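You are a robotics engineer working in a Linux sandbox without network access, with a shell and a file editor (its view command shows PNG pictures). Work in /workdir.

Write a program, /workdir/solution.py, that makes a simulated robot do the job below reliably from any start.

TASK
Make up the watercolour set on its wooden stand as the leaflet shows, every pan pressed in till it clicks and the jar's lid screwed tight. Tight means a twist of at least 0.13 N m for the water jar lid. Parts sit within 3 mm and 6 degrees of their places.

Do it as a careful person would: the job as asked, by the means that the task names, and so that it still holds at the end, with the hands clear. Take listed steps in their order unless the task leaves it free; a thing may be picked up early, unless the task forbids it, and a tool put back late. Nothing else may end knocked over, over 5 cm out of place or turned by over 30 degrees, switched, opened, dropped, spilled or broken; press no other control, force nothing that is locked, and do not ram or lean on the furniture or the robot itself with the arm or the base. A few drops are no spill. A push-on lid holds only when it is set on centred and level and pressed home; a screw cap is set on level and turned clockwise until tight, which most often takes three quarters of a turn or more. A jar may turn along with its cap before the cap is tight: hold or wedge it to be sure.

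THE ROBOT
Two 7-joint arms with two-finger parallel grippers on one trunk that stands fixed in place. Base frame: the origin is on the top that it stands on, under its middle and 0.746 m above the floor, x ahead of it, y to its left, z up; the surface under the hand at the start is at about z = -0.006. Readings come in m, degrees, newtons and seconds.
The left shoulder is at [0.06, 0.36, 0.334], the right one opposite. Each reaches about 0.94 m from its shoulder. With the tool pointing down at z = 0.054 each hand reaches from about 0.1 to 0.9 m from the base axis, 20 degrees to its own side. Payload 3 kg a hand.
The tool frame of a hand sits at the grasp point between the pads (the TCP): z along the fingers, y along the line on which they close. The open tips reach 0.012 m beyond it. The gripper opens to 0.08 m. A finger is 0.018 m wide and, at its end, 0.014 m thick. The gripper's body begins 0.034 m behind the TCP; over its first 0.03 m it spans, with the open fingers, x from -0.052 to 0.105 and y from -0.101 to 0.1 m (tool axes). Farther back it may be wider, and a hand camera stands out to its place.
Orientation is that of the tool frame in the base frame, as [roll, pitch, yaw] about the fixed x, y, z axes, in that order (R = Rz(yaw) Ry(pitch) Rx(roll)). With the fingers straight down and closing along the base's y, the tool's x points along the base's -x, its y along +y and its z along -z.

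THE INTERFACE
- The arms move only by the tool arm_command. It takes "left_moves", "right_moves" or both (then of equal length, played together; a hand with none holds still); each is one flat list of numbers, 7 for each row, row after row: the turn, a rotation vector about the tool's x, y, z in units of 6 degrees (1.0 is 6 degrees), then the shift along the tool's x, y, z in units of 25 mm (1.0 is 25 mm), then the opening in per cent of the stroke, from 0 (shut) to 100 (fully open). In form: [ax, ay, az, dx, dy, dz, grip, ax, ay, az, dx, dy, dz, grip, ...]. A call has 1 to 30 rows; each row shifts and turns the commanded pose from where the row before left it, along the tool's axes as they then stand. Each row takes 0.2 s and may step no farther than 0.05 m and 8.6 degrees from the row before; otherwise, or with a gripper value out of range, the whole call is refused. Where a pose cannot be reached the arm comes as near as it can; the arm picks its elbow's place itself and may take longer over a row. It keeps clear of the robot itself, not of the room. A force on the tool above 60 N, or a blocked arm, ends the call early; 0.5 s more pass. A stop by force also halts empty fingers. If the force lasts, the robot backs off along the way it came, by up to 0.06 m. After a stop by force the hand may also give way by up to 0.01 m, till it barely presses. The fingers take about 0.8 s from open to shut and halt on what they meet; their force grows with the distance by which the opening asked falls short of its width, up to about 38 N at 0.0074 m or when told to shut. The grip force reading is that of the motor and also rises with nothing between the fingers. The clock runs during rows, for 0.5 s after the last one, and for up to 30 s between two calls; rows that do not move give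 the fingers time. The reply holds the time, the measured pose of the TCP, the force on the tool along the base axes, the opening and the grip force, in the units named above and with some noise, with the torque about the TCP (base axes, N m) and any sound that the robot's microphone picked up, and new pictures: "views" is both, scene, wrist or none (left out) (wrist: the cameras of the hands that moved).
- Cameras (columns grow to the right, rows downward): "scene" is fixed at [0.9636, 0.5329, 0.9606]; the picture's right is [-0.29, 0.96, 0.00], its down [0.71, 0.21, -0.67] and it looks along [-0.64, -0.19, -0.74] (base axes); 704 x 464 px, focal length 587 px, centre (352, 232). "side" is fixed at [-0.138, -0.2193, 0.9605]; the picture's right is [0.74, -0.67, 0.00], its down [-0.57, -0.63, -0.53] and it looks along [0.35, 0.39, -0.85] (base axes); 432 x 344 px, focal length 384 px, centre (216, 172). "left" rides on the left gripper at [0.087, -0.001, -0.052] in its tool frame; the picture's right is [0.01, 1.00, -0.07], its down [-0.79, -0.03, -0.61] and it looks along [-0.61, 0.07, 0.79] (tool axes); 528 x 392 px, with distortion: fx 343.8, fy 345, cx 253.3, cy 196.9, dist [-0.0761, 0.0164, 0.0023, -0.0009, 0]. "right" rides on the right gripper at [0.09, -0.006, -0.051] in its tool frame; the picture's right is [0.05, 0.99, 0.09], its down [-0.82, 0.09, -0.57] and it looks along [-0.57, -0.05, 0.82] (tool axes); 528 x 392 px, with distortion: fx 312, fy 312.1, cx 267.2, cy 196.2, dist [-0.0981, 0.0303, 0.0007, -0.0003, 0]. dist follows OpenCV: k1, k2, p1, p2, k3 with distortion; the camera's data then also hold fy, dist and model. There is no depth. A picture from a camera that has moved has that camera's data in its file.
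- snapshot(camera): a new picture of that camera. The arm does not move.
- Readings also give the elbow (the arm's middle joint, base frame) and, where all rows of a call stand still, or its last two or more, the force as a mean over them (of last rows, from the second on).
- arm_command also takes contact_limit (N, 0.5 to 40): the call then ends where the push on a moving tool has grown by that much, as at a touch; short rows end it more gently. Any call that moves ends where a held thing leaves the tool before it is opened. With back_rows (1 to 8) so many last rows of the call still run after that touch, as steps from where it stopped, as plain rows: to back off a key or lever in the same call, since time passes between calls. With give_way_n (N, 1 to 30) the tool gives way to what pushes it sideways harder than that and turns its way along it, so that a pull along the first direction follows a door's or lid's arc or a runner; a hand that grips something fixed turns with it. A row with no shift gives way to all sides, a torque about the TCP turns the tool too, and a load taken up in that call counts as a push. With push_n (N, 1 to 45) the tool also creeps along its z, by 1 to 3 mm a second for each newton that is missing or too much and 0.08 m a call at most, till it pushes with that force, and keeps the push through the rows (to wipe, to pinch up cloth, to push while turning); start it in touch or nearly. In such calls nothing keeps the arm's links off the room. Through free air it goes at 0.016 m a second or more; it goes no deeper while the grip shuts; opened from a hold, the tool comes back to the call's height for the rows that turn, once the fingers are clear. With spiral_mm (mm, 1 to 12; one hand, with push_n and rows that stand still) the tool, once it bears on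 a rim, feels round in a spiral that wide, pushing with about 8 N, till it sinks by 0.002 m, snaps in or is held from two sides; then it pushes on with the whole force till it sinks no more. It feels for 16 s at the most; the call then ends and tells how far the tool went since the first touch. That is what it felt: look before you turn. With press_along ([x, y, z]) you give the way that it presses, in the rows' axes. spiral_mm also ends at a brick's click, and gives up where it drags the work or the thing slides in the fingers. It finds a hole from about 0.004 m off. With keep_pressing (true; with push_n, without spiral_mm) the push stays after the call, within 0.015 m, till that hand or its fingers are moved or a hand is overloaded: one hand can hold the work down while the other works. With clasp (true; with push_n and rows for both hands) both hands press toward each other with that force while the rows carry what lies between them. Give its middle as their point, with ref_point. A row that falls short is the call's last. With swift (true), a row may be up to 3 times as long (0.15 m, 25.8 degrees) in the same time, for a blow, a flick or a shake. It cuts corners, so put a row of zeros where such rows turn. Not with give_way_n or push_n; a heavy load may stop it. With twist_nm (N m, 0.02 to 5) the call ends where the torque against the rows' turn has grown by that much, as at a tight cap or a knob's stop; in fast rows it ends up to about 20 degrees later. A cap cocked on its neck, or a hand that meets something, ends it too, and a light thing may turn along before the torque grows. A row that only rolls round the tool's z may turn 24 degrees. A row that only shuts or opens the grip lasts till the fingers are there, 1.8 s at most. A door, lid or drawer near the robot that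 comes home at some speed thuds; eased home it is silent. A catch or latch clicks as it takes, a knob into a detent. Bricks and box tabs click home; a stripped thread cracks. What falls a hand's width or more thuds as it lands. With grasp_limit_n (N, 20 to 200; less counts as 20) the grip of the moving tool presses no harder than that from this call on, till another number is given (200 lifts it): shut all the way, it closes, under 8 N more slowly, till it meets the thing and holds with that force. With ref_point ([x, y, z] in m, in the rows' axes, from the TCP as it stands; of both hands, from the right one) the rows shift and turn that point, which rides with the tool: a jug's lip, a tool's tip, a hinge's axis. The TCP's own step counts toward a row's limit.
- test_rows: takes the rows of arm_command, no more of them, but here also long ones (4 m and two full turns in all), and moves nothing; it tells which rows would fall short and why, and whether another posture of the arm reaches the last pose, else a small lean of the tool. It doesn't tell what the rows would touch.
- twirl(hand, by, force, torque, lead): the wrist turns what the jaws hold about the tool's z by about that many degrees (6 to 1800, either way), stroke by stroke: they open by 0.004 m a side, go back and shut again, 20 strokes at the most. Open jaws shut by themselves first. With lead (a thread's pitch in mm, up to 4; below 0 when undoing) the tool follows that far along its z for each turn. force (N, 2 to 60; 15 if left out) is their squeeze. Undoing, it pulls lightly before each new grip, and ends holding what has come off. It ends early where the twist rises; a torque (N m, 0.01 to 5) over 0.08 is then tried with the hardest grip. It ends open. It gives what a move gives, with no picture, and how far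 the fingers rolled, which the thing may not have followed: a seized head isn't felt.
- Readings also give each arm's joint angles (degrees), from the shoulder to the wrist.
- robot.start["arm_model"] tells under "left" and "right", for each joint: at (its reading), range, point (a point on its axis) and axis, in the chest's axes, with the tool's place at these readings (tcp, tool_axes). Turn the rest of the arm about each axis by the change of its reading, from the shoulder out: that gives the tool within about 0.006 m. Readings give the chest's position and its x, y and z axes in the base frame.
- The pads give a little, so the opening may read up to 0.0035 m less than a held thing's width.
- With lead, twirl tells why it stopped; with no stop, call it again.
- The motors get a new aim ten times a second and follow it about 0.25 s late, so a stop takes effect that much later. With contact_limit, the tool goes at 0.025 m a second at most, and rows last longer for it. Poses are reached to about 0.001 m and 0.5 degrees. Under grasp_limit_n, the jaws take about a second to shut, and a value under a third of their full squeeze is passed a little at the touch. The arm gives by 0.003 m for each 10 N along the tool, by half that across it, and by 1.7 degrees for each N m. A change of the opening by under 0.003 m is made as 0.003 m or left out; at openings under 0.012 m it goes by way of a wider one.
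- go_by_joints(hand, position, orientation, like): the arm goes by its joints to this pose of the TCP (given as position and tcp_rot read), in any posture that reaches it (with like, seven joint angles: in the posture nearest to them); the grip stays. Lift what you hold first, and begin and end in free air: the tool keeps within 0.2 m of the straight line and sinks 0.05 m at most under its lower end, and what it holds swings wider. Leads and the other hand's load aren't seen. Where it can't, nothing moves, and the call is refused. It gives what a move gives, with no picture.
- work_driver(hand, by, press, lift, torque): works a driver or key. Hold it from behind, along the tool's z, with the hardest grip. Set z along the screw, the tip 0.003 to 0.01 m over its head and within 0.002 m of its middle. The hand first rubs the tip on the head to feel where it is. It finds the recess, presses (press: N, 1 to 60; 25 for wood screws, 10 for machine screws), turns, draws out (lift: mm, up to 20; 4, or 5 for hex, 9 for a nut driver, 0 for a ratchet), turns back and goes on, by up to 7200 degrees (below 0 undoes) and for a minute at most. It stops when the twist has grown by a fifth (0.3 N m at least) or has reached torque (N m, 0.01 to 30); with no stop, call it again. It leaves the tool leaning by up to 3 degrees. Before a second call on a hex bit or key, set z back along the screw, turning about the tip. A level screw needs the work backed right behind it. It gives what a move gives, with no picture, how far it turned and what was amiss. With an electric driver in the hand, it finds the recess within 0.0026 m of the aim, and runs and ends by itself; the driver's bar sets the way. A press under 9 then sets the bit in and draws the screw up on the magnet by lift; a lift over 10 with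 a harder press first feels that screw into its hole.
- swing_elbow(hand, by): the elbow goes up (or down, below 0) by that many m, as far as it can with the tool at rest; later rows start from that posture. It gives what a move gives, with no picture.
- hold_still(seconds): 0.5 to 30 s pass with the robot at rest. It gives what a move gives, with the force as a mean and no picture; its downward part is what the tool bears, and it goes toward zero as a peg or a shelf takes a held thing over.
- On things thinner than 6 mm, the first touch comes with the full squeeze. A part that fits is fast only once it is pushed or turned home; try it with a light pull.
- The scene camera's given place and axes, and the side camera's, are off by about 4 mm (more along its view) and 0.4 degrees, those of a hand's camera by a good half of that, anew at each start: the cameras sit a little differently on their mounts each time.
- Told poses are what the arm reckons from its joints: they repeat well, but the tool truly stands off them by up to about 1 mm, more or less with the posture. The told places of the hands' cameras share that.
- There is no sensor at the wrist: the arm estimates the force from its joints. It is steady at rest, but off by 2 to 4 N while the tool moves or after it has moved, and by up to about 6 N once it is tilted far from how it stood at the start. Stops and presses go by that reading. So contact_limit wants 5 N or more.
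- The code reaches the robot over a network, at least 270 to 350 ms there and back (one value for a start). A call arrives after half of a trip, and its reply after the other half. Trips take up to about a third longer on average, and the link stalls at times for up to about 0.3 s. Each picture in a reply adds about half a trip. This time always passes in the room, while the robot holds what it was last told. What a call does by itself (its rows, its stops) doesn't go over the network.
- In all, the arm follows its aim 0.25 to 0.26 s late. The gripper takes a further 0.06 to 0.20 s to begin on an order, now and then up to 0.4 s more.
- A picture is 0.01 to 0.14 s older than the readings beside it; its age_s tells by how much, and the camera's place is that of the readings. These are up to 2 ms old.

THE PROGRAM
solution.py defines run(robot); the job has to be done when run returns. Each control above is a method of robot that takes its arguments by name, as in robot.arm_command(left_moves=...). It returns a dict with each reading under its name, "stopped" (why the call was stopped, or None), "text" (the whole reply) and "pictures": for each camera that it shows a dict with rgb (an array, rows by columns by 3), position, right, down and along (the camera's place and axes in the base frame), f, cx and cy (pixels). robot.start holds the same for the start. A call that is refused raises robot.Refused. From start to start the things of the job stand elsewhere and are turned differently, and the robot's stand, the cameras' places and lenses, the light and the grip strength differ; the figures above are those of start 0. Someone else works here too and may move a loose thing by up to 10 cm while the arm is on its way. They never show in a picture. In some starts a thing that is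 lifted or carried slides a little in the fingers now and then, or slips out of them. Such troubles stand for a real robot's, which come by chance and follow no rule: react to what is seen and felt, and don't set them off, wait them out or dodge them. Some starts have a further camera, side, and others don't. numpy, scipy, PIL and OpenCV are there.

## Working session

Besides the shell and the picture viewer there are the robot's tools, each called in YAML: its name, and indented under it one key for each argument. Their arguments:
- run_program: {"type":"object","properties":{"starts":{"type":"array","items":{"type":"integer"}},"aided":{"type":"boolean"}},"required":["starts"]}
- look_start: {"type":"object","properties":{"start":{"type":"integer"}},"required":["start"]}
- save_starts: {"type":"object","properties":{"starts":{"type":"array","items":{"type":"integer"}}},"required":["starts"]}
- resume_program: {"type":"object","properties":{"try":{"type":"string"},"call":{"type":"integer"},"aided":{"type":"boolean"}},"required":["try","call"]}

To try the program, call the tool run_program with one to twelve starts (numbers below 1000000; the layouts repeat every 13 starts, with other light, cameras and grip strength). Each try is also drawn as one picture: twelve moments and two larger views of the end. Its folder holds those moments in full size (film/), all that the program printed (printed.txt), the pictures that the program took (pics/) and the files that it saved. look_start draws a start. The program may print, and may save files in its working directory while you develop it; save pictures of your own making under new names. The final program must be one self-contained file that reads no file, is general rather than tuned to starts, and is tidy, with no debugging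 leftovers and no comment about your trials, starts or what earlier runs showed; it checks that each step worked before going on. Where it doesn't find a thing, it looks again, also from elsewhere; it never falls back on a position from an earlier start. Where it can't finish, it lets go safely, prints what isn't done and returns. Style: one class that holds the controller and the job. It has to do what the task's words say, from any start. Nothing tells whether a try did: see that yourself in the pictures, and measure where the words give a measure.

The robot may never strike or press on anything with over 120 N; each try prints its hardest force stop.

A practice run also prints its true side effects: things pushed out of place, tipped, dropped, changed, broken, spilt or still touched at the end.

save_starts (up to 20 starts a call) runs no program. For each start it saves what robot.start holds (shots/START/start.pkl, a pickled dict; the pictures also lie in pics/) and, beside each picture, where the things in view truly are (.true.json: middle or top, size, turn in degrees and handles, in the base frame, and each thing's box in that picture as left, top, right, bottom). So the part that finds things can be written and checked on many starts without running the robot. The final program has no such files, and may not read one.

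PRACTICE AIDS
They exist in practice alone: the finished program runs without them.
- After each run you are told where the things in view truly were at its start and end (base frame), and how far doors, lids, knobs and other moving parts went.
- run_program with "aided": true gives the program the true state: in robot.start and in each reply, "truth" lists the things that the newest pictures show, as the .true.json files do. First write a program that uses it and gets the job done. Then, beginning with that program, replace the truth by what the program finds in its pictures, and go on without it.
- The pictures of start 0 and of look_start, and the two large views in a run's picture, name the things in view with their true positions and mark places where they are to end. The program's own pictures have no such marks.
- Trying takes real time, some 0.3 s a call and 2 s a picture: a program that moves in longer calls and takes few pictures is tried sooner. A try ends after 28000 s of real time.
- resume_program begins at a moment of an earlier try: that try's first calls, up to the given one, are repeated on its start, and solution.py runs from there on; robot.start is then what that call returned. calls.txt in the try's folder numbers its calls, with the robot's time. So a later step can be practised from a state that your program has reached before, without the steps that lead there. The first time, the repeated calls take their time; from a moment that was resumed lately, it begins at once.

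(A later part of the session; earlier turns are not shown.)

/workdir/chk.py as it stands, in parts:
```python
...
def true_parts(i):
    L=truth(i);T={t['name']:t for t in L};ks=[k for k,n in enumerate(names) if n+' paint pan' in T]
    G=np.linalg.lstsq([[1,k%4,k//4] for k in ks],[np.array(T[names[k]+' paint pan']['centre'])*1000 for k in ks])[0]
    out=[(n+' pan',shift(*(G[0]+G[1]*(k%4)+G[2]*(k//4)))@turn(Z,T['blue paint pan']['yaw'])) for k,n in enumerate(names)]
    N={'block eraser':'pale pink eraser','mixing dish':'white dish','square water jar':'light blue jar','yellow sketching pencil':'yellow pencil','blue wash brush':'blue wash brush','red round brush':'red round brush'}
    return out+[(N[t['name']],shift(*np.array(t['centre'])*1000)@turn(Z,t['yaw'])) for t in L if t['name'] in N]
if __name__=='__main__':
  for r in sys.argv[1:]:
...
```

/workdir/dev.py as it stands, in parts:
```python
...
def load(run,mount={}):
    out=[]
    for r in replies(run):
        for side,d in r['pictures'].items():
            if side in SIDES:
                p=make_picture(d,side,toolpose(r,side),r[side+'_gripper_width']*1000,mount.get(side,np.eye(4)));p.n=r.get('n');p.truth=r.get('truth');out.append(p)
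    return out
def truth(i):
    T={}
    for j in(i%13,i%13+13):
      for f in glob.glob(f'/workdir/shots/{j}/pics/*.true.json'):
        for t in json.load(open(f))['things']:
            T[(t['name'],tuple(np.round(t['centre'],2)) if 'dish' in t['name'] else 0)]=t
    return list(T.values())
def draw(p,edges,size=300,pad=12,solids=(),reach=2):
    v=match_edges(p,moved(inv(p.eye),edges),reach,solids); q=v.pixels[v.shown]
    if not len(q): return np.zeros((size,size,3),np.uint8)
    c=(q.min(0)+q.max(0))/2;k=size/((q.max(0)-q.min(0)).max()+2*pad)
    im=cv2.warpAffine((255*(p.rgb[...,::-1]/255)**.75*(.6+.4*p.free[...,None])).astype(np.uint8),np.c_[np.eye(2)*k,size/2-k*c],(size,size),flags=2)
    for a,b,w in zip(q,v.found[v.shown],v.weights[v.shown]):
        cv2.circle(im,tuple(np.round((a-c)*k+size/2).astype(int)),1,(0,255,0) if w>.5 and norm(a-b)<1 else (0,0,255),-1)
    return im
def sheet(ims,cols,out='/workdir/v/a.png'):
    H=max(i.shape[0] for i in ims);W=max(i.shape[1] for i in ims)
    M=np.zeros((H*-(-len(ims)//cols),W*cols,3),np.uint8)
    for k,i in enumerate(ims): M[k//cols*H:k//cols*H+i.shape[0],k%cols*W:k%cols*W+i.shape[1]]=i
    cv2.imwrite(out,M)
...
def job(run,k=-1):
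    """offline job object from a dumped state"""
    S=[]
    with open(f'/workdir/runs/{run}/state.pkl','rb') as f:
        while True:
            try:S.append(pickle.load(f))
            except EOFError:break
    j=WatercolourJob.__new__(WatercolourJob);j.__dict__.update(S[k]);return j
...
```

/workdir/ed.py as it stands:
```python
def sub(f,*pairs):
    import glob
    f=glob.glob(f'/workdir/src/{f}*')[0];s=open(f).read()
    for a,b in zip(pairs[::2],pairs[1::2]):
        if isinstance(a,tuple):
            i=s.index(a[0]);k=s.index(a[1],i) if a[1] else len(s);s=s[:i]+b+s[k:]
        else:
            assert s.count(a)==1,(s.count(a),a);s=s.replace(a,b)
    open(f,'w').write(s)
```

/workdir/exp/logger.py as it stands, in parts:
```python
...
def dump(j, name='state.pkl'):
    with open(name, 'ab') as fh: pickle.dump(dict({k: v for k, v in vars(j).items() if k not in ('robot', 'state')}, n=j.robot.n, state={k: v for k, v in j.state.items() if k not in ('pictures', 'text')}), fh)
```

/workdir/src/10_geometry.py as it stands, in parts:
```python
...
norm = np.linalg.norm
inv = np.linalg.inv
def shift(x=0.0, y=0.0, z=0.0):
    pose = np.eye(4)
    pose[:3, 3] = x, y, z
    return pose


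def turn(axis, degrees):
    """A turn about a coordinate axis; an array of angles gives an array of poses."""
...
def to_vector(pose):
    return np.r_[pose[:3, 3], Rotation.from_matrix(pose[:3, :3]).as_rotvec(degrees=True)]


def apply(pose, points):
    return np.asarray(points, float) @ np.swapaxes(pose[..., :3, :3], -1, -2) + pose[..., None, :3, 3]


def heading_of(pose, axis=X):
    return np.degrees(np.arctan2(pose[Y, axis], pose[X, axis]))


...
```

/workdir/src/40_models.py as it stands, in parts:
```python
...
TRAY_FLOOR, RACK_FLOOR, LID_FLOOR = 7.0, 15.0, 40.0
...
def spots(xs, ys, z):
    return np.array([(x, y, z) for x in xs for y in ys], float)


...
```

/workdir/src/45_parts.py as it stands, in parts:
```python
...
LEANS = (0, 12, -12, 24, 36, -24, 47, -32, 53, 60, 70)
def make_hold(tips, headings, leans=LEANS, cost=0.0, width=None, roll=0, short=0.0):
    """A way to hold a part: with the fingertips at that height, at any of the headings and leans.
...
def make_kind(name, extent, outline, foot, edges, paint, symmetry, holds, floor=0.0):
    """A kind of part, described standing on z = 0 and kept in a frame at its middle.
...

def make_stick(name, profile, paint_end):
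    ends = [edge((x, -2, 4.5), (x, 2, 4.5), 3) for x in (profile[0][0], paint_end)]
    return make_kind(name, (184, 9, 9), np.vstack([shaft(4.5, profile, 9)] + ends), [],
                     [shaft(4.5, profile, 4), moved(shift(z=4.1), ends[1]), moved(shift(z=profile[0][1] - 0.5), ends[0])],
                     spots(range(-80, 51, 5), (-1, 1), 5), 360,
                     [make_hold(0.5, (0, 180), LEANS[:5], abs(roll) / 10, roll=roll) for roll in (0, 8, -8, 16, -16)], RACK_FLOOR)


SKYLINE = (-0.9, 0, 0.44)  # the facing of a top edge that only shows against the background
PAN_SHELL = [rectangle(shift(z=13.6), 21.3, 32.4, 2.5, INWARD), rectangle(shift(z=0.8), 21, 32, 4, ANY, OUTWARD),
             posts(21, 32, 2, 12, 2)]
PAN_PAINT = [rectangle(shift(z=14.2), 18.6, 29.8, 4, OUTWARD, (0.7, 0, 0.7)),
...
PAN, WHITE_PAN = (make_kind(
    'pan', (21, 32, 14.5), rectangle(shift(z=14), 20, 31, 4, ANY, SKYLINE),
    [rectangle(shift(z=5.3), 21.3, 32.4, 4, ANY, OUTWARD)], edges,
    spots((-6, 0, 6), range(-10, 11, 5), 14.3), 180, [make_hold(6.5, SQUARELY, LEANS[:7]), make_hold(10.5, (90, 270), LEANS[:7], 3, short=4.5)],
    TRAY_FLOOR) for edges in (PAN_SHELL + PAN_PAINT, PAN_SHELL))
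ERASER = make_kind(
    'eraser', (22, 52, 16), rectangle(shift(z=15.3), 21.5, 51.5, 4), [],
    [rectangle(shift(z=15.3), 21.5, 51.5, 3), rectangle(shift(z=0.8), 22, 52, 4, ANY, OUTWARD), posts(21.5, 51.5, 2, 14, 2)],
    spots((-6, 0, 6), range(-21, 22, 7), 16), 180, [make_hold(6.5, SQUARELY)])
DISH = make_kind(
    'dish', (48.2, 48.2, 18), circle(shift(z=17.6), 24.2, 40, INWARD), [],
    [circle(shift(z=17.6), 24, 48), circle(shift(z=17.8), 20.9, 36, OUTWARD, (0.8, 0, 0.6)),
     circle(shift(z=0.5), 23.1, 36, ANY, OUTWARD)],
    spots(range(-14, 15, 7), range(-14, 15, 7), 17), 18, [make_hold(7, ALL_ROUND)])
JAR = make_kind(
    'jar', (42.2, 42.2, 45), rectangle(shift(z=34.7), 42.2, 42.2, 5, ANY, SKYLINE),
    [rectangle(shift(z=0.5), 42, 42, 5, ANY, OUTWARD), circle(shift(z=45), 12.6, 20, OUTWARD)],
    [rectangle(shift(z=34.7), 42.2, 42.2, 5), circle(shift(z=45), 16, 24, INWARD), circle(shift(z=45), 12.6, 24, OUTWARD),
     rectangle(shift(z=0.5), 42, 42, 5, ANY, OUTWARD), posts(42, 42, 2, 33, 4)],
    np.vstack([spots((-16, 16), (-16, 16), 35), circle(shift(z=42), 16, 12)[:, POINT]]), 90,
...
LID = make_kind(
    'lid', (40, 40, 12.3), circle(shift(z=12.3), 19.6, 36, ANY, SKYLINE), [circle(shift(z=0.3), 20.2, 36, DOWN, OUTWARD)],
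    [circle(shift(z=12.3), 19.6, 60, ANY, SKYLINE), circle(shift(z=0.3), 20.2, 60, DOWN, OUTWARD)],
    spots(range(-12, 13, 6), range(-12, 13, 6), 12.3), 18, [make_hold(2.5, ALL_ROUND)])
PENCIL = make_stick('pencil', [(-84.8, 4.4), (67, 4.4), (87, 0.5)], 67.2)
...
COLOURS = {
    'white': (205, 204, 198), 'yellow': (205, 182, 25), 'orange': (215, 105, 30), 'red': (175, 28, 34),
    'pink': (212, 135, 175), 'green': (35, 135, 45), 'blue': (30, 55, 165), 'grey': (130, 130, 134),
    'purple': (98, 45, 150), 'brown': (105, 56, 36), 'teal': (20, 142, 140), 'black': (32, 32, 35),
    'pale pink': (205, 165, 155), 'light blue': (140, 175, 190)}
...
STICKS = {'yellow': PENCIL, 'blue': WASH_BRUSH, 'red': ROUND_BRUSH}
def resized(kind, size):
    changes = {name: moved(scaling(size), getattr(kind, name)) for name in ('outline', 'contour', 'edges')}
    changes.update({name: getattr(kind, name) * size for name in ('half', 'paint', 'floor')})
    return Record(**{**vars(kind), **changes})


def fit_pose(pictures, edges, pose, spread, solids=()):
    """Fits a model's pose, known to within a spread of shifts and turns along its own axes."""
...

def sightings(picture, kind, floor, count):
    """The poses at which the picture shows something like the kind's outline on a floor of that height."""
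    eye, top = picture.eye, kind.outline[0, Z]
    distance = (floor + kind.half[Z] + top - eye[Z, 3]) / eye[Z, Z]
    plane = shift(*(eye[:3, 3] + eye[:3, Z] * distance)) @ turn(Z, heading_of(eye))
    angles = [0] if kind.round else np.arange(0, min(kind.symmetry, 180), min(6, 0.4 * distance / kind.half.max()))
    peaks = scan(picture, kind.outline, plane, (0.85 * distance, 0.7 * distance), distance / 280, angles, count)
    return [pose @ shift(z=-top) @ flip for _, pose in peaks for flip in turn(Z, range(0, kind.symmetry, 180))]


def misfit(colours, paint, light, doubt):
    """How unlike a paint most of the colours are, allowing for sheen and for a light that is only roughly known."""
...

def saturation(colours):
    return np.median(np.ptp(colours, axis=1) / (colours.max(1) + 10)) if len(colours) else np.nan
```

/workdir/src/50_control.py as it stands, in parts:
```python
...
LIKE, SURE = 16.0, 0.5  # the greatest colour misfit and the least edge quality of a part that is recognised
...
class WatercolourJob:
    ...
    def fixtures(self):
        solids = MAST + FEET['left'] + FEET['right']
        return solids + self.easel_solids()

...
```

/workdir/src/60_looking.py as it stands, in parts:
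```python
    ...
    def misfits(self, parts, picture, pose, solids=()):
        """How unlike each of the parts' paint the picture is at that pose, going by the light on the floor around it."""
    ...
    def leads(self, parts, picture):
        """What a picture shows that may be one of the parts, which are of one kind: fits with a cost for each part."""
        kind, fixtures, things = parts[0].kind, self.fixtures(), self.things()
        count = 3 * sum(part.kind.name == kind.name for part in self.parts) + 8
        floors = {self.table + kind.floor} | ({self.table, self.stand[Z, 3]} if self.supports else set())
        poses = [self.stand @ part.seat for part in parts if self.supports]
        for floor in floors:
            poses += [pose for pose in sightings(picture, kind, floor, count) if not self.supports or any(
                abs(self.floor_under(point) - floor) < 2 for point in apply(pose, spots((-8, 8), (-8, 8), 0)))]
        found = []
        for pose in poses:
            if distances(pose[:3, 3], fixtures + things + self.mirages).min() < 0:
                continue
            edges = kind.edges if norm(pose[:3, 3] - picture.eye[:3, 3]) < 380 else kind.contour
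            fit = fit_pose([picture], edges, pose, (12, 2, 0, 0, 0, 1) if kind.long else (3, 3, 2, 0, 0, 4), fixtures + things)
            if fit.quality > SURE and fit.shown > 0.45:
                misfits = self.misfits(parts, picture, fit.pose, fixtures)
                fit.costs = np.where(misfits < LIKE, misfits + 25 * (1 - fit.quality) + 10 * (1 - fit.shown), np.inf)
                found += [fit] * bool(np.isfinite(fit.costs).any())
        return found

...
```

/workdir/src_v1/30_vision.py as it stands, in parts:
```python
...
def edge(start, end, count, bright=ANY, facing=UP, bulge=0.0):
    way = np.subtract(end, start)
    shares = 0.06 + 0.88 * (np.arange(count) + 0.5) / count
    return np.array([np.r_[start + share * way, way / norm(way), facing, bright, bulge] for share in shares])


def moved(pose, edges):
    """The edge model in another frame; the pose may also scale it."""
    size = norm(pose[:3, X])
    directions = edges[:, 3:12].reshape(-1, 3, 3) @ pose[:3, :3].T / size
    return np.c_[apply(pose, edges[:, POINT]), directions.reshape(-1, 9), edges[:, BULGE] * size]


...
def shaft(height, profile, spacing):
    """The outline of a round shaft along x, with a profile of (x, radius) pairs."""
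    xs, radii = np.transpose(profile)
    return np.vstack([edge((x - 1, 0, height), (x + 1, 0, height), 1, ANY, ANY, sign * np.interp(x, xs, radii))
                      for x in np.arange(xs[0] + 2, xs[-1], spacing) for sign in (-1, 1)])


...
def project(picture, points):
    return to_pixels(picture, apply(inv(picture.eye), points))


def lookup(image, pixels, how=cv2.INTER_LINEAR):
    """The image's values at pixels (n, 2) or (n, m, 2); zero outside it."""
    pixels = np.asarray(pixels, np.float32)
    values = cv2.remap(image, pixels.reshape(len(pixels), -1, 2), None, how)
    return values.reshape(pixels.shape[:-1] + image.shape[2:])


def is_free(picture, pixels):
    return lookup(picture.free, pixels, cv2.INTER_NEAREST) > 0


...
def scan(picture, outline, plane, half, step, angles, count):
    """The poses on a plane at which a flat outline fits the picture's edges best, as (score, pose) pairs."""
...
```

```bash
cd /workdir && grep -E "^found|NO VIEW" runs/013_start2/log.txt | sed -E 's/ +/ /g' | cut -c1-150; python - <<'E'
from dev import *
for t in truth(2):
    if 'pan' not in t['name'] or 'blue' in t['name']: print(t['name'],t.get('centre'),t.get('size'),t.get('yaw'))
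E
diff <(sed -n '/def leads/,/def support_of/p' src_v1/60*) <(sed -n '/def leads/,/def support_of/p' src/60*) | grep '^<'; sed -n '/def misfits/,/def leads/p' src_v1/60*
```

```text
found yellow pencil [343.46 199. 20.79] 89 q 0.69 1. cost 16.44 [16.44]
found blue wash brush [ 440.19 -481.33 20.79] 119 q 0.82 1. cost 17.99 [17.99]
NO VIEW [500. -90. 0.] 320 0
NO VIEW [500. 90. 0.] 320 0
found red round brush [225.53 21.76 20.79] 179 q 0.6 1. cost 21.45 [21.45]
found light blue jar [ 217.41 -552.4 24.96] 121 q 0.84 1. cost 7.75 [7.75]
found white dish [ 228.24 -464.25 12.14] 26 q 0.59 1. cost 10.85 [10.85 10.85]
found white dish [ 186.98 -389.35 12.04] 26 q 0.71 1. cost 7.9 [7.9 7.9]
found pale pink eraser [ 344.39 -386.23 11.84] -168 q 1. 1. cost 2.11 [2.11]
found black lid [ 333.05 -476.59 7.53] 56 q 0.89 1. cost 3.65 [3.65]
found yellow pan [161.4 119.8 17.38] -91 q 0.71 1. cost 8.04 [ 8.04 13.89]
found green pan [232.63 236.19 13.84] -91 q 1. 1. cost 0.68 [0.68 inf]
found white pan [230.16 61.23 18.09] -91 q 0.63 1. cost 10.14 [10.14 13.53]
found grey pan [231.22 118.46 18.67] -91 q 0.74 1. cost 6.54 [6.54 8.8 ]
found red pan [231.69 177.7 13.93] -93 q 1. 1. cost 1.17 [1.17 8.38]
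found pink pan [163.4 236.88 14.67] -91 q 0.79 1. cost 6.69 [ 6.69 13.71]
found blue pan [158.69 61.76 17.99] -91 q 0.79 1. cost 6.02 [6.02 inf]
found teal pan [300.99 60. 16.72] -91 q 0.73 1. cost 7.91 [7.91 inf]
found orange pan [301.43 117.13 15.61] -91 q 1. 0.97 cost 2.19 [2.19 5.15]
found brown pan [302.96 176.42 14.42] -92 q 1. 1. cost 1.17 [1.17 6.06]
found purple pan [303.73 232.59 16.49] -93 q 0.55 1. cost 12.48 [12.48 21.17]
found black pan [145.55 393.68 15.73] 1 q 0.7 1. cost 8.6 [ 8.6 13.91]
wooden paint stand [0.282, -0.175, 0.016] [0.325, 0.21, 0.033] -87.0
mixing dish [0.186, -0.388, 0.009] [0.05, 0.05, 0.019] 3.0
mixing dish [0.228, -0.464, 0.009] [0.05, 0.05, 0.019] 6.0
square water jar [0.218, -0.552, 0.023] [0.044, 0.044, 0.047] -60.0
block eraser [0.344, -0.386, 0.008] [0.023, 0.055, 0.017] 12.0
red round brush [0.515, -0.443, 0.02] [0.193, 0.009, 0.009] -61.0
blue wash brush [0.442, -0.484, 0.02] [0.193, 0.009, 0.009] -61.0
yellow sketching pencil [0.477, -0.462, 0.02] [0.18, 0.009, 0.009] -61.0
blue paint pan [0.16, 0.063, 0.014] [0.022, 0.034, 0.016] -91.0
<         alike = sum(part.kind.name == kind.name for part in self.parts)
<         for fit in sightings(picture, kind, self.table + kind.floor, 3 * alike + 8, fixtures):
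<             if fit.quality > SURE and fit.shown > 0.45 and distances(fit.pose[:3, 3], fixtures + things).min() > 0:
<     def follow_up(self, parts, pictures):
<         """Takes close looks at what the pictures suggest, and shares out what is seen there among the parts."""
<         seen, chosen, best = [], {}, np.full(len(parts), 40.0)
<             costs = np.minimum([fit.costs for fit in seen] + [np.full(len(parts), 40.0)] * len(parts), 100).T
<         """Finds parts of one kind in the pictures or, failing that, in more and more of them."""
<         self.follow_up(parts, pictures)
<         more = self.look_around(min(parts, key=lambda part: part.found).pose[:3, 3], 340)
<         while missing := [part for part in parts if not part.found]:
<             picture = next(more, None)
<             require(picture, f'the {missing[0].name} is not to be seen')
<             pictures.append(picture)
<             self.follow_up(missing, [picture])
<     def take_stock(self):
<         """Finds the stand, the leaflet and all the parts."""
<         pictures = self.survey()
<         self.stand, self.size = self.discover(find_stand, pictures, 'stand')
<         self.calibrate(pictures, 5, 0.02)
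<         self.easel = self.discover(lambda some: find_easel(some, self.stand, self.table), pictures, 'leaflet')
<         log('easel', (inv(self.stand) @ self.easel)[:3, 3], heading_of(inv(self.stand) @ self.easel), norm(self.easel[:3, X]))  #D
<         for side in (self.side, OTHER[self.side]):
<             self.measure_stand(side)
<         self.read_leaflet()
<         for picture in pictures:
<             picture.eye = picture.told @ self.mount[picture.side]
<         for name in ('pencil', 'wash brush', 'round brush', 'jar', 'dish', 'eraser', 'lid', 'pan'):
<             self.search([part for part in self.parts if part.kind.name == name], pictures)
<         tray = np.median([part.pose[:2, 3] for part in self.parts if part.kind.name == 'pan'], 0)
<         self.bare_spots = [np.r_[part.pose[:2, 3], self.table] for part in self.parts if not part.kind.floor]
<         self.bare_spots.append(np.r_[tray, self.table + TRAY_FLOOR * self.size])
    def misfits(self, parts, picture, pose, solids=()):
        """How unlike each of the parts' paint the picture is at that pose, going by the light on the floor around it."""
        kind = parts[0].kind
        ring = rectangle(shift(z=-kind.half[Z]), *2 * kind.half[:2] + 24, 8)[:, POINT]
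        light = max(np.median(np.append(self.colours(picture, apply(pose, ring)).max(1), 130)) / 130, 0.2) ** 0.7
        paint = self.colours(picture, apply(pose, kind.paint), solids)
        costs = np.array([misfit(paint, COLOURS[part.colour], light, 0.35) for part in parts])
        if kind.long:
            butt, neck = (self.colours(picture, apply(pose, spots(np.arange(69, 75) * self.size, [0], 0) * sign), solids)
                          for sign in (-1, 1))
            costs += 10 * (saturation(neck) > 0.8 * saturation(paint)) + 10 * (saturation(butt) < 0.7 * saturation(paint))
        return costs

    def leads(self, parts, picture):
```

```bash
cd /workdir && cat t7.py; grep -nE "wrist|^found" runs/013_start2/log.txt | sed -E 's/ +/ /g' | cut -c1-60 | tail -48
```

```text
from dev import *
import sys
r=sys.argv[1];j=job(r);P={p.n:p for p in load(r,j.mount)}
ims=[]
for n in map(int,sys.argv[2:]):
    im=(255*(P[n].rgb[...,::-1]/255)**.8).astype(np.uint8).copy();cv2.putText(im,str(n),(5,20),0,.6,(0,255,0),2);ims.append(im)
sheet(ims,3 if len(ims)!=4 else 2)
112: #95 246s/230 arm_c r [140.6 -19.8 219. ] [-180. 0. 60.]
114: #97 250s/234 arm_c r [328.9 -73.5 231. ] [-180. -12. 30
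118: #101 260s/242 arm_c r [-131.5 -90.2 231.7] [-180. -28. 
123: #105 270s/249 arm_c r [100.2 56.8 231.6] [-180. -12. -9
125: #107 273s/252 arm_c r [283.1 60.9 231.1] [ 180. -12. -1
130: #112 285s/261 arm_c r [-167.6 -26.7 191.3] [ 180. 15. -
136: #117 298s/271 arm_c r [167.4 153.7 191. ] [180. 15. -60
139: #120 304s/275 arm_c r [316.2 241. 231.4] [180. -12. -60
144: #125 318s/286 arm_c r [-242.6 187.5 165.9] [179. -65. 3
149: #130 333s/296 arm_c r [533.2 270.1 231.6] [180. -12. -0
153: #134 344s/303 arm_c l [185.3 499.1 211.7] [ 180. -45. -
155: #136 347s/307 arm_c l [327.8 466. 231.7] [-180. -28. -1
157: #138 354s/311 arm_c l [-127.1 465.9 231.7] [-180. -28. 
160: #141 361s/316 arm_c l [466.9 450.1 230.7] [-180. -12. -
162: #143 368s/321 arm_c l [100.3 711. 219.8] [180. 0. 90.] 
164: #145 372s/325 arm_c l [316.7 658.9 231. ] [180. -12. 60
166: #147 377s/329 arm_c l [-140.4 699.8 219.1] [180. 0. 120
168: #149 382s/333 arm_c l [528.9 647. 230.9] [-180. -12. 30
171: #152 419s/380 arm_c r [ 499. -440.1 200.4] [ 180. -12. 
173: #154 424s/384 arm_c r [245.2 10.9 200.6] [ 180. -12. -1
174:found red round brush [225.53 21.76 20.79] 179 q 0.6 1. 
176: #156 440s/403 arm_c r [ 251. -570.7 165.1] [180. -28. 1
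177:found light blue jar [ 217.41 -552.4 24.96] 121 q 0.84 1
179: #158 449s/415 arm_c r [ 253.7 -508.2 142.9] [180. -45. 
180:found white dish [ 228.24 -464.25 12.14] 26 q 0.59 1. co
181:found white dish [ 186.98 -389.35 12.04] 26 q 0.71 1. co
183: #160 461s/428 arm_c r [ 376.6 -406.6 148.5] [-180. -28.
184:found pale pink eraser [ 344.39 -386.23 11.84] -168 q 1.
186: #162 469s/438 arm_c r [ 331. -476.3 150.5] [180. -12. 1
187:found black lid [ 333.05 -476.59 7.53] 56 q 0.89 1. cost
189: #164 498s/479 arm_c r [234.9 137.1 227.5] [-180. -12. -
191: #166 502s/482 arm_c r [125.2 24.7 227.4] [-180. -12. -1
196: #171 516s/492 arm_c r [-265.7 215. 165.7] [-180. -65. 3
201: #176 530s/501 arm_c r [ 550.3 -522. 229.1] [-180. -12. 
204: #179 539s/507 arm_c r [ 93.6 151.9 193.2] [180. 15. -60
209: #184 552s/515 arm_c r [-212. 277.2 209.7] [180. -45. 30
210:found yellow pan [161.4 119.8 17.38] -91 q 0.71 1. cost 
211:found green pan [232.63 236.19 13.84] -91 q 1. 1. cost 0
212:found white pan [230.16 61.23 18.09] -91 q 0.63 1. cost 
213:found grey pan [231.22 118.46 18.67] -91 q 0.74 1. cost 
214:found red pan [231.69 177.7 13.93] -93 q 1. 1. cost 1.17
215:found pink pan [163.4 236.88 14.67] -91 q 0.79 1. cost 6
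216:found blue pan [158.69 61.76 17.99] -91 q 0.79 1. cost 6
217:found teal pan [300.99 60. 16.72] -91 q 0.73 1. cost 7.9
218:found orange pan [301.43 117.13 15.61] -91 q 1. 0.97 cos
219:found brown pan [302.96 176.42 14.42] -92 q 1. 1. cost 1
220:found purple pan [303.73 232.59 16.49] -93 q 0.55 1. cos
221:found black pan [145.55 393.68 15.73] 1 q 0.7 1. cost 8.
```

```bash
cd /workdir && python t7.py 013_start2 152 158 164 166 179 160
```

```text
(no output)
```

View /workdir/v/a.png

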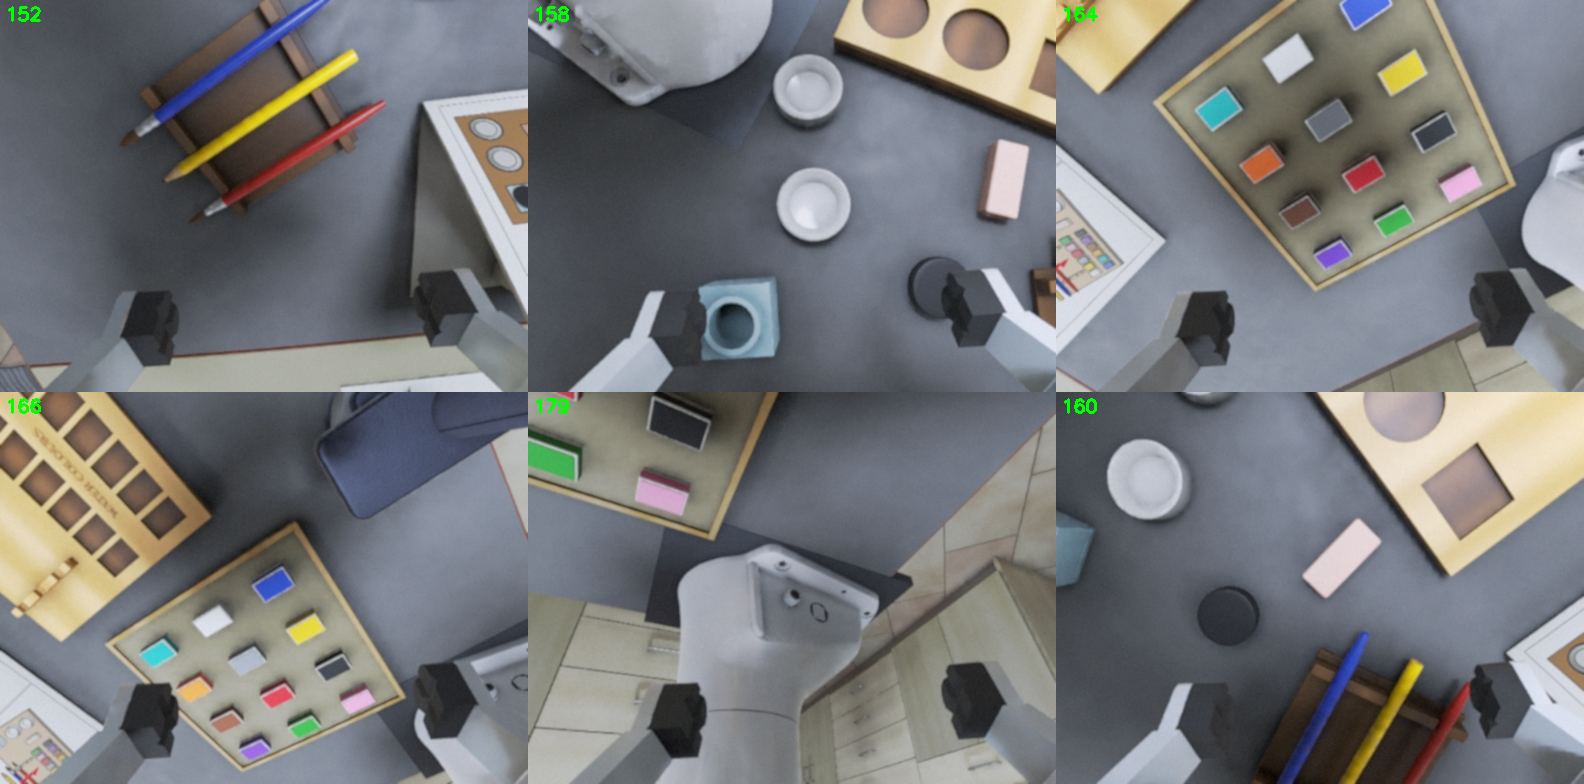

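```bash
cd /workdir && cat > t13.py <<'E'
from dev import *
from chk import true_parts
import sys
r=sys.argv[1];j=job(r,0);P={p.n:p for p in load(r,j.mount)};T=true_parts(int(r.split('start')[1]))
j.supports=j.rails=[]
for p in j.parts:p.found=False
pic=P[int(sys.argv[2])];ims=[]
for name in sys.argv[3:]:
    parts=[p for p in j.parts if p.kind.name==name];kind=parts[0].kind
    for pose in sightings(pic,kind,j.table+kind.floor,3*len(parts)+8):
        c=[(norm((inv(t)@pose)[:3,3]),n,t) for n,t in T if n.endswith(name)];d,n,t=min(c,key=lambda c:c[0])
        if d>40 or (d>10 and not kind.long): continue
        fit=fit_pose([pic],kind.edges,pose,(12, 2, 0, 0, 0, 1) if kind.long else (3, 3, 2, 0, 0, 4),j.fixtures())
        print(n,to_vector(inv(t)@pose).round(1),to_vector(inv(t)@fit.pose).round(1),round(fit.quality,2),round(fit.shown,2),j.misfits(parts,pic,fit.pose).min().round(1))
        ims.append(draw(pic,moved(fit.pose,kind.edges),400 if kind.long else 250))
sheet(ims[:12],4)
E
python t13.py 013_start2 164 pan; python t13.py 013_start2 152 pencil "round brush" "wash brush"
```

```text
white pan [0.3 0.1 1.3 0.  0.  3.3] [ 0.5 -0.8  4.1  0.   0.   0.1] 0.63 1.0 0.9
yellow pan [ 0.9 -0.2  1.3  0.   0.   3.3] [ 1.3  0.4  3.4  0.   0.  -0. ] 0.71 1.0 0.9
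pink pan [1.  0.  1.3 0.  0.  3.3] [2.7 0.1 2.9 0.  0.  0.2] 0.67 1.0 1.0
teal pan [-0.1 -0.3  1.3  0.   0.   3.3] [ 0.4 -1.   2.7  0.   0.   0.3] 0.73 1.0 1.1
orange pan [ 1.7 -0.6  1.3  0.   0.   3.3] [ 1.2 -1.6  3.8  0.   0.   0.7] 0.7 1.0 1.2
black pan [2.3 1.  1.3 0.  0.  3.3] [ 2.   0.2  4.5  0.   0.  -0.6] 0.61 1.0 0.7
red pan [ 2.3 -0.9  1.3  0.   0.   3.3] [ 1.9 -0.5  3.8  0.   0.   0.3] 0.68 1.0 0.9
green pan [ 2.5 -1.5  1.3  0.   0.  -2.7] [ 2.3 -0.5  2.4  0.   0.  -0.8] 0.55 1.0 0.7
purple pan [ 2.1 -1.9  1.3  0.   0.  -2.7] [ 2.  -1.2  2.5  0.   0.  -2. ] 0.55 1.0 1.2
brown pan [ 2.2 -2.8  1.3  0.   0.   3.3] [ 2.2 -1.8  4.7  0.   0.   1.1] 0.71 1.0 0.8
grey pan [ 0.9 -2.1  1.3  0.   0.  -2.7] [ 1.3 -0.8  4.7  0.   0.  -0.2] 0.74 1.0 0.1
blue pan [-0.2  1.1  1.3  0.   0.  -2.7] [ 0.6  0.2  1.5  0.   0.  -0.1] 0.86 0.5 1.9
pink pan [ -2.2  -7.    1.3  -0.   -0.  -92.7] [ -4.3  -6.4  -0.6   0.    0.  -90. ] 0.43 1.0 4.0
yellow pencil [  -4.    -3.7    0.8   -0.    -0.  -178. ] [  -6.     0.3    0.8   -0.    -0.  -179.7] 0.82 1.0 3.8
yellow pencil [-4.  -3.7  0.8  0.   0.   2. ] [12.3  0.5  0.8  0.   0.   0.4] 0.77 1.0 5.5
yellow pencil [ -2.2   4.6   0.8   0.    0.  179.7] [  -6.     0.4    0.8   -0.    -0.  -179.7] 0.83 1.0 3.9
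yellow pencil [-2.2  4.6  0.8  0.   0.  -0.3] [-3.5  0.4  0.8  0.   0.   0.3] 0.92 1.0 14.7
yellow pencil [-20.9  -2.3   0.8   0.    0.  179.7] [  -6.     0.3    0.8   -0.    -0.  -179.7] 0.84 1.0 3.9
yellow pencil [-20.9  -2.3   0.8   0.    0.   -0.3] [-1.6  0.3  0.8  0.   0.   0.2] 0.94 1.0 14.7
yellow pencil [ -21.6    4.     0.8   -0.    -0.  -179.1] [ -21.9    0.3    0.8   -0.    -0.  -179.7] 0.83 1.0 3.2
yellow pencil [-21.6   4.    0.8   0.    0.    0.9] [-22.7   0.4   0.8   0.    0.    0.4] 0.7 1.0 23.7
red round brush [  4.3 -36.    0.8   0.    0.  179.7] [   6.   -42.     0.8   -0.    -0.  -179.8] 0.68 1.0 69.8
red round brush [  4.3 -36.    0.8   0.    0.   -0.3] [  5.7 -42.    0.8   0.    0.    0.1] 0.73 1.0 54.0
red round brush [ -7.6 -37.9   0.8   0.    0.  179.7] [  -6.9  -42.1    0.8   -0.    -0.  -179.7] 0.72 1.0 61.7
red round brush [ -7.6 -37.9   0.8   0.    0.   -0.3] [  8.  -42.    0.8   0.    0.    0.2] 0.74 1.0 54.4
red round brush [ -0.4 -37.8   0.8   0.    0.  179.7] [   1.   -42.1    0.8   -0.    -0.  -179.8] 0.73 1.0 62.3
red round brush [ -0.4 -37.8   0.8   0.    0.   -0.3] [  8.1 -42.    0.8   0.    0.    0.2] 0.74 1.0 54.5
```

```bash
cd /workdir && python - <<'E'
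from ed import sub
sub('45',
("def make_stick","SKYLINE ="),
'''def make_stick(name, profile, paint_end):
    """A pencil or brush along x, with a profile of (x, radius) pairs; it is painted from its butt to paint_end."""
    (butt, butt_radius), shape = profile[0], shaft(4.5, profile, 2)
    shape = shape[(shape[:, X] > paint_end) | (np.arange(len(shape)) % 6 < 2)]
    ends = [edge((x, -2, z), (x, 2, z), 3) for x, z in ((butt, butt_radius + 4), (paint_end, 8.6))]
    holds = [make_hold(0.5, (0, 180), LEANS[:5], abs(roll) / 10, roll=roll) for roll in (0, 8, -8, 16, -16)]
    return make_kind(name, (184, 9, 9), np.vstack([edge((-75, y, 4.5), (75, y, 4.5), 16) for y in (-4.5, 4.5)]), [],
                     [shape] + ends, spots(np.linspace(butt + 4, paint_end - 4, 28), (-1, 1), 5), 360, holds, RACK_FLOOR)


''',
("def sightings","def misfit"),
'''def slide_to_paint(picture, kind, pose):
    """A stick's pose, shifted along it to where the picture shows its paint."""
    xs = np.arange(-200.0, 201)
    pixels = project(picture, apply(pose, spots(xs, [0], 0)))
    colours, free = lookup(picture.rgb, pixels) + 10, is_free(picture, pixels)
    tints = colours / colours.mean(1, keepdims=True) - 1
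    paint = np.median(tints[np.argsort(np.abs(xs) + 1000 * ~free)[:80]], 0)
    likeness = free * (0.5 - np.minimum(norm(tints - paint, axis=1) / (norm(paint) + 0.01), 1))
    low, high = kind.paint[:, X].min() - 4, kind.paint[:, X].max() + 4
    scores = np.convolve(likeness, np.ones(round(high - low)), 'same')
    return pose @ shift(xs[scores.argmax()] - (low + high) / 2)


def overlap(kind, pose, other):
    return norm((inv(pose) @ other)[:2, 3] / kind.half[:2]) < 1.6


def sightings(picture, kind, floor, count):
    """The poses at which the picture shows something like the kind's outline on a floor of that height."""
    eye, top = picture.eye, kind.outline[0, Z]
    distance = (floor + kind.half[Z] + top - eye[Z, 3]) / eye[Z, Z]
    plane = shift(*(eye[:3, 3] + eye[:3, Z] * distance)) @ turn(Z, heading_of(eye))
    angles = [0] if kind.round else np.arange(0, min(kind.symmetry, 180), min(6, 0.4 * distance / kind.half.max()))
    peaks = scan(picture, kind.outline, plane, (0.85 * distance, 0.7 * distance), distance / 280, angles, 10 * count)
    poses = [pose @ shift(z=-top) for _, pose in peaks]
    if not kind.long:
        return poses[:count]
    poses = [pose for i, pose in enumerate(poses) if not any(overlap(kind, other, pose) for other in poses[:i])]
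    return [slide_to_paint(picture, kind, pose @ flip) for pose in poses[:count] for flip in turn(Z, [0, 180])]


''',
("def saturation",None),'')
sub('60',
("        costs = np.array([misfit(paint, COLOURS","    def leads"),
'''        return np.array([misfit(paint, COLOURS[part.colour], light, 0.35) for part in parts])

''',
("            edges = kind.edges if norm(pose","    def follow_up"),
'''            eye = picture.eye[:3, 3]
            edges = kind.edges if kind.long or norm(pose[:3, 3] - eye) < 380 else kind.contour
            fit = fit_pose([picture], edges, pose, (2, 2, 0, 0, 0, 1) if kind.long else (3, 3, 2, 0, 0, 4), fixtures + things)
            if fit.quality > SURE and fit.shown > 0.45:
                misfits = self.misfits(parts, picture, fit.pose, fixtures)
                fit.costs = np.where(misfits < LIKE, misfits + 25 * (1 - fit.quality) + 10 * (1 - fit.shown), np.inf)
                fit.pose[:3, 3] = eye + (fit.pose[:3, 3] - eye) * (pose[Z, 3] - eye[Z]) / (fit.pose[Z, 3] - eye[Z])
                found += [fit] * bool(np.isfinite(fit.costs).any())
        return found

''')
E
cat > bench.py <<'E'
"""true/false lead costs per kind; caches into v/bench_RUN.pkl"""
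from dev import *
from chk import true_parts
import sys,dev
dev.log=lambda *a:0
K={'pan':PAN,'eraser':ERASER,'dish':DISH,'jar':JAR,'lid':LID,'pencil':PENCIL}
def fresh(r):
    j=job(r,0);j.balked=[];j.supports=[];j.rails=[];j.mirages=[]
    for p in j.parts:
        k=STICKS[p.colour] if p.kind.long else WHITE_PAN if p.name=='white pan' else K[p.kind.name]
        p.kind=resized(k,j.size);p.name=p.colour+' '+k.name
    return j
def one(a):
    r,names=a;j=fresh(r);P=[p for p in load(r,j.mount) if p.n and p.n<=j.n];T=true_parts(int(r.split('start')[1]))
    T.append(('black lid',j.parts[-1].pose.copy()))
    for p in j.parts:p.found=False
    out=[]
    for name in names:
        parts=[p for p in j.parts if p.kind.name==name];tt=[(n,t) for n,t in T if n.endswith(name)]
        def sees(p): return any(norm(t[:3,3]-p.eye[:3,3])<350 and is_free(p,project(p,t[None,:3,3]))[0] for n,t in tt)
        for k,pic in enumerate(P[:6]+[p for p in P[6:] if sees(p)][-3:]):
            for f in j.leads(parts,pic):
                for p,c in zip(parts,f.costs):
                    if np.isfinite(c):
                        d=min((to_vector(inv(t)@f.pose) for n,t in tt if n==p.name),key=lambda d:norm(d[:3]))
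                        out.append(dict(run=r,n=pic.n,far=k<6,name=p.name,cost=c,q=f.quality,shown=f.shown,d=d,pose=f.pose,dist=norm(f.pose[:3,3]-pic.eye[:3,3])))
    return out
if __name__=='__main__':
    from multiprocessing import Pool
    names=sys.argv[1].split(',');runs=[r.split('/')[-1] for r in sys.argv[2:]]
    R=sum(Pool(2).map(one,[(r,names) for r in runs],1),[]);pickle.dump(R,open('v/bench.pkl','wb'))
    for r in runs:
        o=[]
        for name in dict.fromkeys(x['name'] for x in R):
            s=name.split()[0 if 'pan' in name else -2 if 'brush' in name else -1][:5];bad=False
            for far in (1,0):
                L=[x for x in R if x['run']==r and x['name']==name and x['far']==far];long='brush' in name or 'pencil' in name
                near=lambda x:norm(x['d'][:2]/((12,1) if long else 1))<9
                ok=lambda x:near(x) and (not long or abs(x['d'][5])<10)
                t=min((x['cost'] for x in L if ok(x)),default=99);f=min((x['cost'] for x in L if not near(x)),default=99)
                s+=f' {t:.0f}/{f:.0f}'.replace('99','-');bad|=t>f-3 or (t>10 and not far)
                if long and not far:
                    s+=f"({min((x['cost'] for x in L if near(x) and not ok(x)),default=99):.0f})"
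                    if t<99:s+=f"x{[x for x in L if x['cost']==t][0]['d'][0]:.0f}"
            if bad or 'pan' not in name:o.append(s)
        print(r[:3],r[9:],' | '.join(o))
E
export OMP_NUM_THREADS=1 OPENBLAS_NUM_THREADS=1; time python bench.py "pencil,wash brush,round brush" runs/013_* runs/010_* runs/008_start3 runs/009_start6
```

```text
013 0 penci 3/10 7/24(12)x-2 | wash 2/28 2/-(99)x-4 | round 2/20 5/-(10)x-5
013 10 penci 2/15 3/29(8)x-1 | wash 2/- 3/-(99)x-3 | round 3/19 6/22(13)x-4
013 12 penci 3/15 8/24(9)x-1 | wash 4/- 5/-(99)x-3 | round 4/20 9/23(12)x-21
013 2 penci 3/12 10/25(11)x-2 | wash 5/25 6/-(99)x-4 | round 4/21 7/-(14)x-3
013 7 penci 3/15 6/30(10)x-4 | wash 3/- 8/-(14)x-4 | round 4/17 9/-(99)x-3
013 8 penci 2/13 2/-(7)x-3 | wash 8/31 4/28(23)x-3 | round 7/20 5/-(8)x-3
013 9 penci 3/12 4/-(9)x-1 | wash 1/- 3/-(15)x-4 | round 5/17 4/-(15)x-2
010 1 penci 2/16 4/28(9)x-1 | wash 3/- 6/-(99)x-3 | round 3/17 8/-(15)x-3
010 11 penci 4/13 5/-(9)x-1 | wash 6/- 7/-(99)x-3 | round 6/19 11/-(16)x-3
010 4 penci 3/12 6/19(11)x-3 | wash 8/28 3/-(11)x-4 | round 6/17 3/20(8)x-4
008 3 penci 3/16 5/-(10)x-0 | wash 3/- 3/-(16)x-2 | round 3/20 6/22(19)x-3
009 6 penci 2/15 3/22(9)x-2 | wash 3/26 3/-(13)x-3 | round 3/21 3/-(14)x-3
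real	1m39.567s
user	3m7.031s
sys	0m5.532s
```

```bash
cd /workdir && cat > t14.py <<'E'
from bench import *
R=pickle.load(open('v/bench.pkl','rb'));ims=[]
for a in sys.argv[1:]:
    r,name=a.split(':');j=fresh(r);P={p.n:p for p in load(r,j.mount)};kind=[p for p in j.parts if p.name==name][0].kind
    L=sorted([x for x in R if x['run']==r and x['name']==name and not x['far']],key=lambda x:x['cost'])[:2]
    for x in L:
        print(r,x['n'],round(x['cost'],1),round(x['q'],2),round(x['shown'],2),x['d'].round(1),round(x['dist']));ims.append(draw(P[x['n']],moved(x['pose'],kind.edges),400 if kind.long else 260))
sheet(ims,4 if kind.long else 6)
E
python t14.py "013_start12:yellow pencil" "013_start12:red round brush" "013_start2:yellow pencil" "010_start11:red round brush"
```

```text
013_start12 75 7.5 0.96 0.59 [-1.3  0.3  0.4  0.   0.  -0. ] 266
013_start12 88 8.6 0.98 0.72 [ -14.6    0.7    0.4   -0.    -0.  -179.8] 320
013_start12 88 9.2 0.85 0.85 [-21.    0.3   0.4   0.    0.    0.7] 339
013_start12 88 12.4 0.86 0.47 [ -52.9    0.1    0.4   -0.    -0.  -179.6] 346
013_start2 162 10.1 0.8 0.86 [-2.2  2.4  0.8  0.   0.  -0.1] 296
013_start2 176 11.5 0.66 1.0 [  -3.    -0.2    0.8   -0.    -0.  -179.6] 330
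010_start11 73 11.3 0.98 0.57 [-2.6 -1.4  0.1  0.   0.  -0.7] 311
010_start11 75 16.3 0.6 0.81 [-83.3   2.1   0.1   0.    0.  178.4] 323
```

```bash
cd /workdir && python - <<'E'
s=open('bench.py').read()
s=s.replace("[p for p in P[6:] if sees(p)][-3:]","sorted([p for p in P[6:] if sees(p)],key=lambda p:norm(project(p,np.mean([t[None,:3,3] for n,t in tt],0))[0]-(264,160)))[:1]")
open('bench.py','w').write(s)
E
export OMP_NUM_THREADS=1 OPENBLAS_NUM_THREADS=1; time python bench.py "pencil,wash brush,round brush,jar,dish,eraser,lid,pan" runs/013_* runs/010_* runs/008_start3 runs/009_start6
```

```text
013 0 penci 3/10 7/-(12)x-2 | wash 2/28 3/-(99)x-4 | round 2/20 7/-(99)x-5 | jar 4/19 3/- | dish 1/15 7/- | erase 2/10 3/13 | lid 0/23 1/7 | white 0/2 10/3 | grey 1/1 1/4 | pink 1/1 12/14 | yello 5/4 6/7 | orang 2/4 2/4
013 10 penci 2/15 3/-(8)x-1 | wash 2/- 5/-(99)x-3 | round 3/19 6/22(15)x-4 | jar 5/- 5/- | dish 1/21 7/- | erase 5/10 1/14 | lid 1/15 2/- | white 2/3 9/3 | grey 1/2 1/10 | pink 1/5 12/12 | red 1/6 4/6 | orang 7/3 3/9 | brown 1/2 3/14 | black 1/6 4/6
013 12 penci 3/15 4/-(8)x-2 | wash 4/- 4/-(8)x-4 | round 4/20 7/24(99)x-3 | jar 6/- 7/- | dish 0/21 8/- | erase 1/7 3/15 | lid 1/19 3/15 | white 1/1 10/2 | grey 0/2 1/5 | pink 1/2 9/10 | green 2/13 21/14 | red 3/7 6/5 | orang 2/3 4/12 | black 2/5 8/6
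013 2 penci 3/12 7/-(12)x-2 | wash 5/25 6/-(99)x-4 | round 4/21 7/-(99)x-3 | jar 8/- 8/- | dish 1/- 8/- | erase 2/9 2/14 | lid 6/17 4/10 | white 1/1 10/9 | grey 1/3 7/14 | pink 2/5 9/16 | blue 2/10 10/21 | purpl 1/9 12/18 | green 1/16 12/19 | yello 2/5 8/20 | orang 2/3 9/14 | brown 1/4 8/15 | black 1/7 10/11
013 7 penci 3/15 14/-(12)x14 | wash 3/- 8/-(99)x-3 | round 4/17 9/-(99)x-4 | jar 2/- 1/- | dish 2/19 6/- | erase 1/7 6/18 | lid 0/16 4/3 | white 2/3 11/3 | grey 1/3 0/11 | pink 3/8 11/9 | black 1/5 5/4
013 8 penci 2/13 5/-(9)x-1 | wash 8/31 5/26(99)x-2 | round 7/20 7/-(99)x-3 | jar -/25 6/- | dish 2/12 8/- | erase 2/7 7/13 | lid 4/9 1/16 | white 2/3 11/3 | grey 1/4 1/5 | pink 4/11 12/9 | orang 3/5 3/5 | brown 1/4 1/11
013 9 penci 3/12 4/-(9)x-1 | wash 1/- 10/-(99)x-25 | round 5/17 4/-(15)x-2 | jar 3/- 4/- | dish 1/20 12/- | erase 1/9 5/19 | lid 0/18 2/27 | white 0/2 10/6 | grey 1/2 3/8 | pink 1/1 9/13 | red 1/8 7/7 | orang 3/6 3/10 | brown 1/5 7/8 | black 1/5 9/7
010 1 penci 2/16 6/-(13)x-3 | wash 3/- 5/-(99)x-3 | round 3/17 8/23(17)x-3 | jar 5/- 1/- | dish 1/26 11/- | erase 2/8 2/- | lid 0/23 5/11 | white 1/2 11/4 | grey 0/2 2/9 | pink 2/9 10/9 | orang 2/4 1/7 | brown 1/5 7/10 | black 1/2 2/6
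010 11 penci 4/13 5/-(11)x-4 | wash 6/- 2/-(99)x-4 | round 6/19 7/-(16)x-3 | jar 1/- 3/- | dish 1/10 4/- | erase 1/8 1/- | lid 0/15 3/9 | white 2/3 11/2 | grey 1/3 1/14 | pink 2/8 9/11 | yello 2/4 4/13 | black 1/6 10/6
010 4 penci 3/12 5/30(11)x-2 | wash 8/28 4/-(99)x-4 | round 6/17 3/20(14)x-4 | jar 5/- 3/- | dish 1/20 8/- | erase 2/11 1/19 | lid 0/13 3/15 | white 1/2 11/3 | grey 0/1 0/6 | pink 3/6 7/9 | brown 0/1 0/9
008 3 penci 3/16 4/26(11)x-0 | wash 3/- 3/-(17)x-2 | round 3/20 7/22(19)x-2 | jar 2/25 3/- | dish 2/16 12/24 | erase 2/7 3/- | lid 0/18 2/- | white 1/4 10/4 | grey 2/1 1/6 | pink 4/8 16/9 | purpl 2/10 10/11 | red 4/9 3/4 | brown 2/3 6/4 | black 1/4 1/4
009 6 penci 2/15 4/26(10)x-2 | wash 3/26 4/-(14)x-4 | round 3/21 4/-(14)x-4 | jar 4/- 2/- | dish 1/15 6/- | erase 1/8 3/15 | lid 0/19 3/10 | white 0/2 10/4 | grey 0/1 1/5 | yello 4/3 3/9 | orang 5/5 1/4 | brown 1/3 2/11 | black 3/5 1/6
real	2m12.276s
user	4m9.801s
sys	0m6.855s
```

```bash
cd /workdir && python t14.py "013_start7:yellow pencil" "013_start9:blue wash brush"  "013_start12:blue wash brush" "013_start7:red round brush" && cp v/a.png v/b.png && cat > t15.py <<'E'
from bench import *
R=pickle.load(open('v/bench.pkl','rb'));ims=[];F=[]
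for x in R:
    T=true_parts(int(x['run'].split('start')[1]))
    if norm(x['d'][:2])>25 and x['cost']<12 and not x['far'] and not any(norm((inv(t)@x['pose'])[:2,3])<9 and n.split()[-1]==x['name'].split()[-1] for n,t in T): F.append(x)
W=[x for x in R if x['name'] in('white pan','pink pan','white dish') and not x['far'] and norm(x['d'][:2])<4 and x['cost']>9.5]
C={}
for x in sorted(F,key=lambda x:x['cost'])[:9]+W[::3][:9]:
    r=x['run']
    if r not in C:j=fresh(r);C[r]=j,{p.n:p for p in load(r,j.mount)}
    j,P=C[r];kind=[p for p in j.parts if p.name==x['name']][0].kind
    f=fit_pose([P[x['n']]],kind.edges,x['pose'],(3,3,2,0,0,4))
    im=draw(P[x['n']],moved(f.pose,kind.edges),260);cv2.putText(im,f"{r[9:]} {x['name'][-9:]} {x['cost']:.0f} q{x['q']:.2f} {x['dist']:.0f}",(3,14),0,.5,(0,255,255),1);ims.append(im)
sheet(ims,6)
E
python t15.py
```

```text
013_start7 44 11.9 0.77 1.0 [ -5.3   0.1   0.5   0.    0.  179.2] 267
013_start7 44 13.6 0.7 1.0 [13.5 -0.1  0.5  0.   0.  -0.8] 266
013_start9 46 10.2 0.73 1.0 [-24.5   0.2   0.5   0.    0.    0.2] 257
013_start12 45 3.5 0.98 1.0 [-4.3 -0.5  0.4  0.   0.   0.3] 265
013_start12 45 3.5 0.98 1.0 [-4.3 -0.4  0.4  0.   0.   0.3] 265
013_start7 70 9.3 0.95 1.0 [-4.1  1.1  0.5  0.   0.  -0.9] 267
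```

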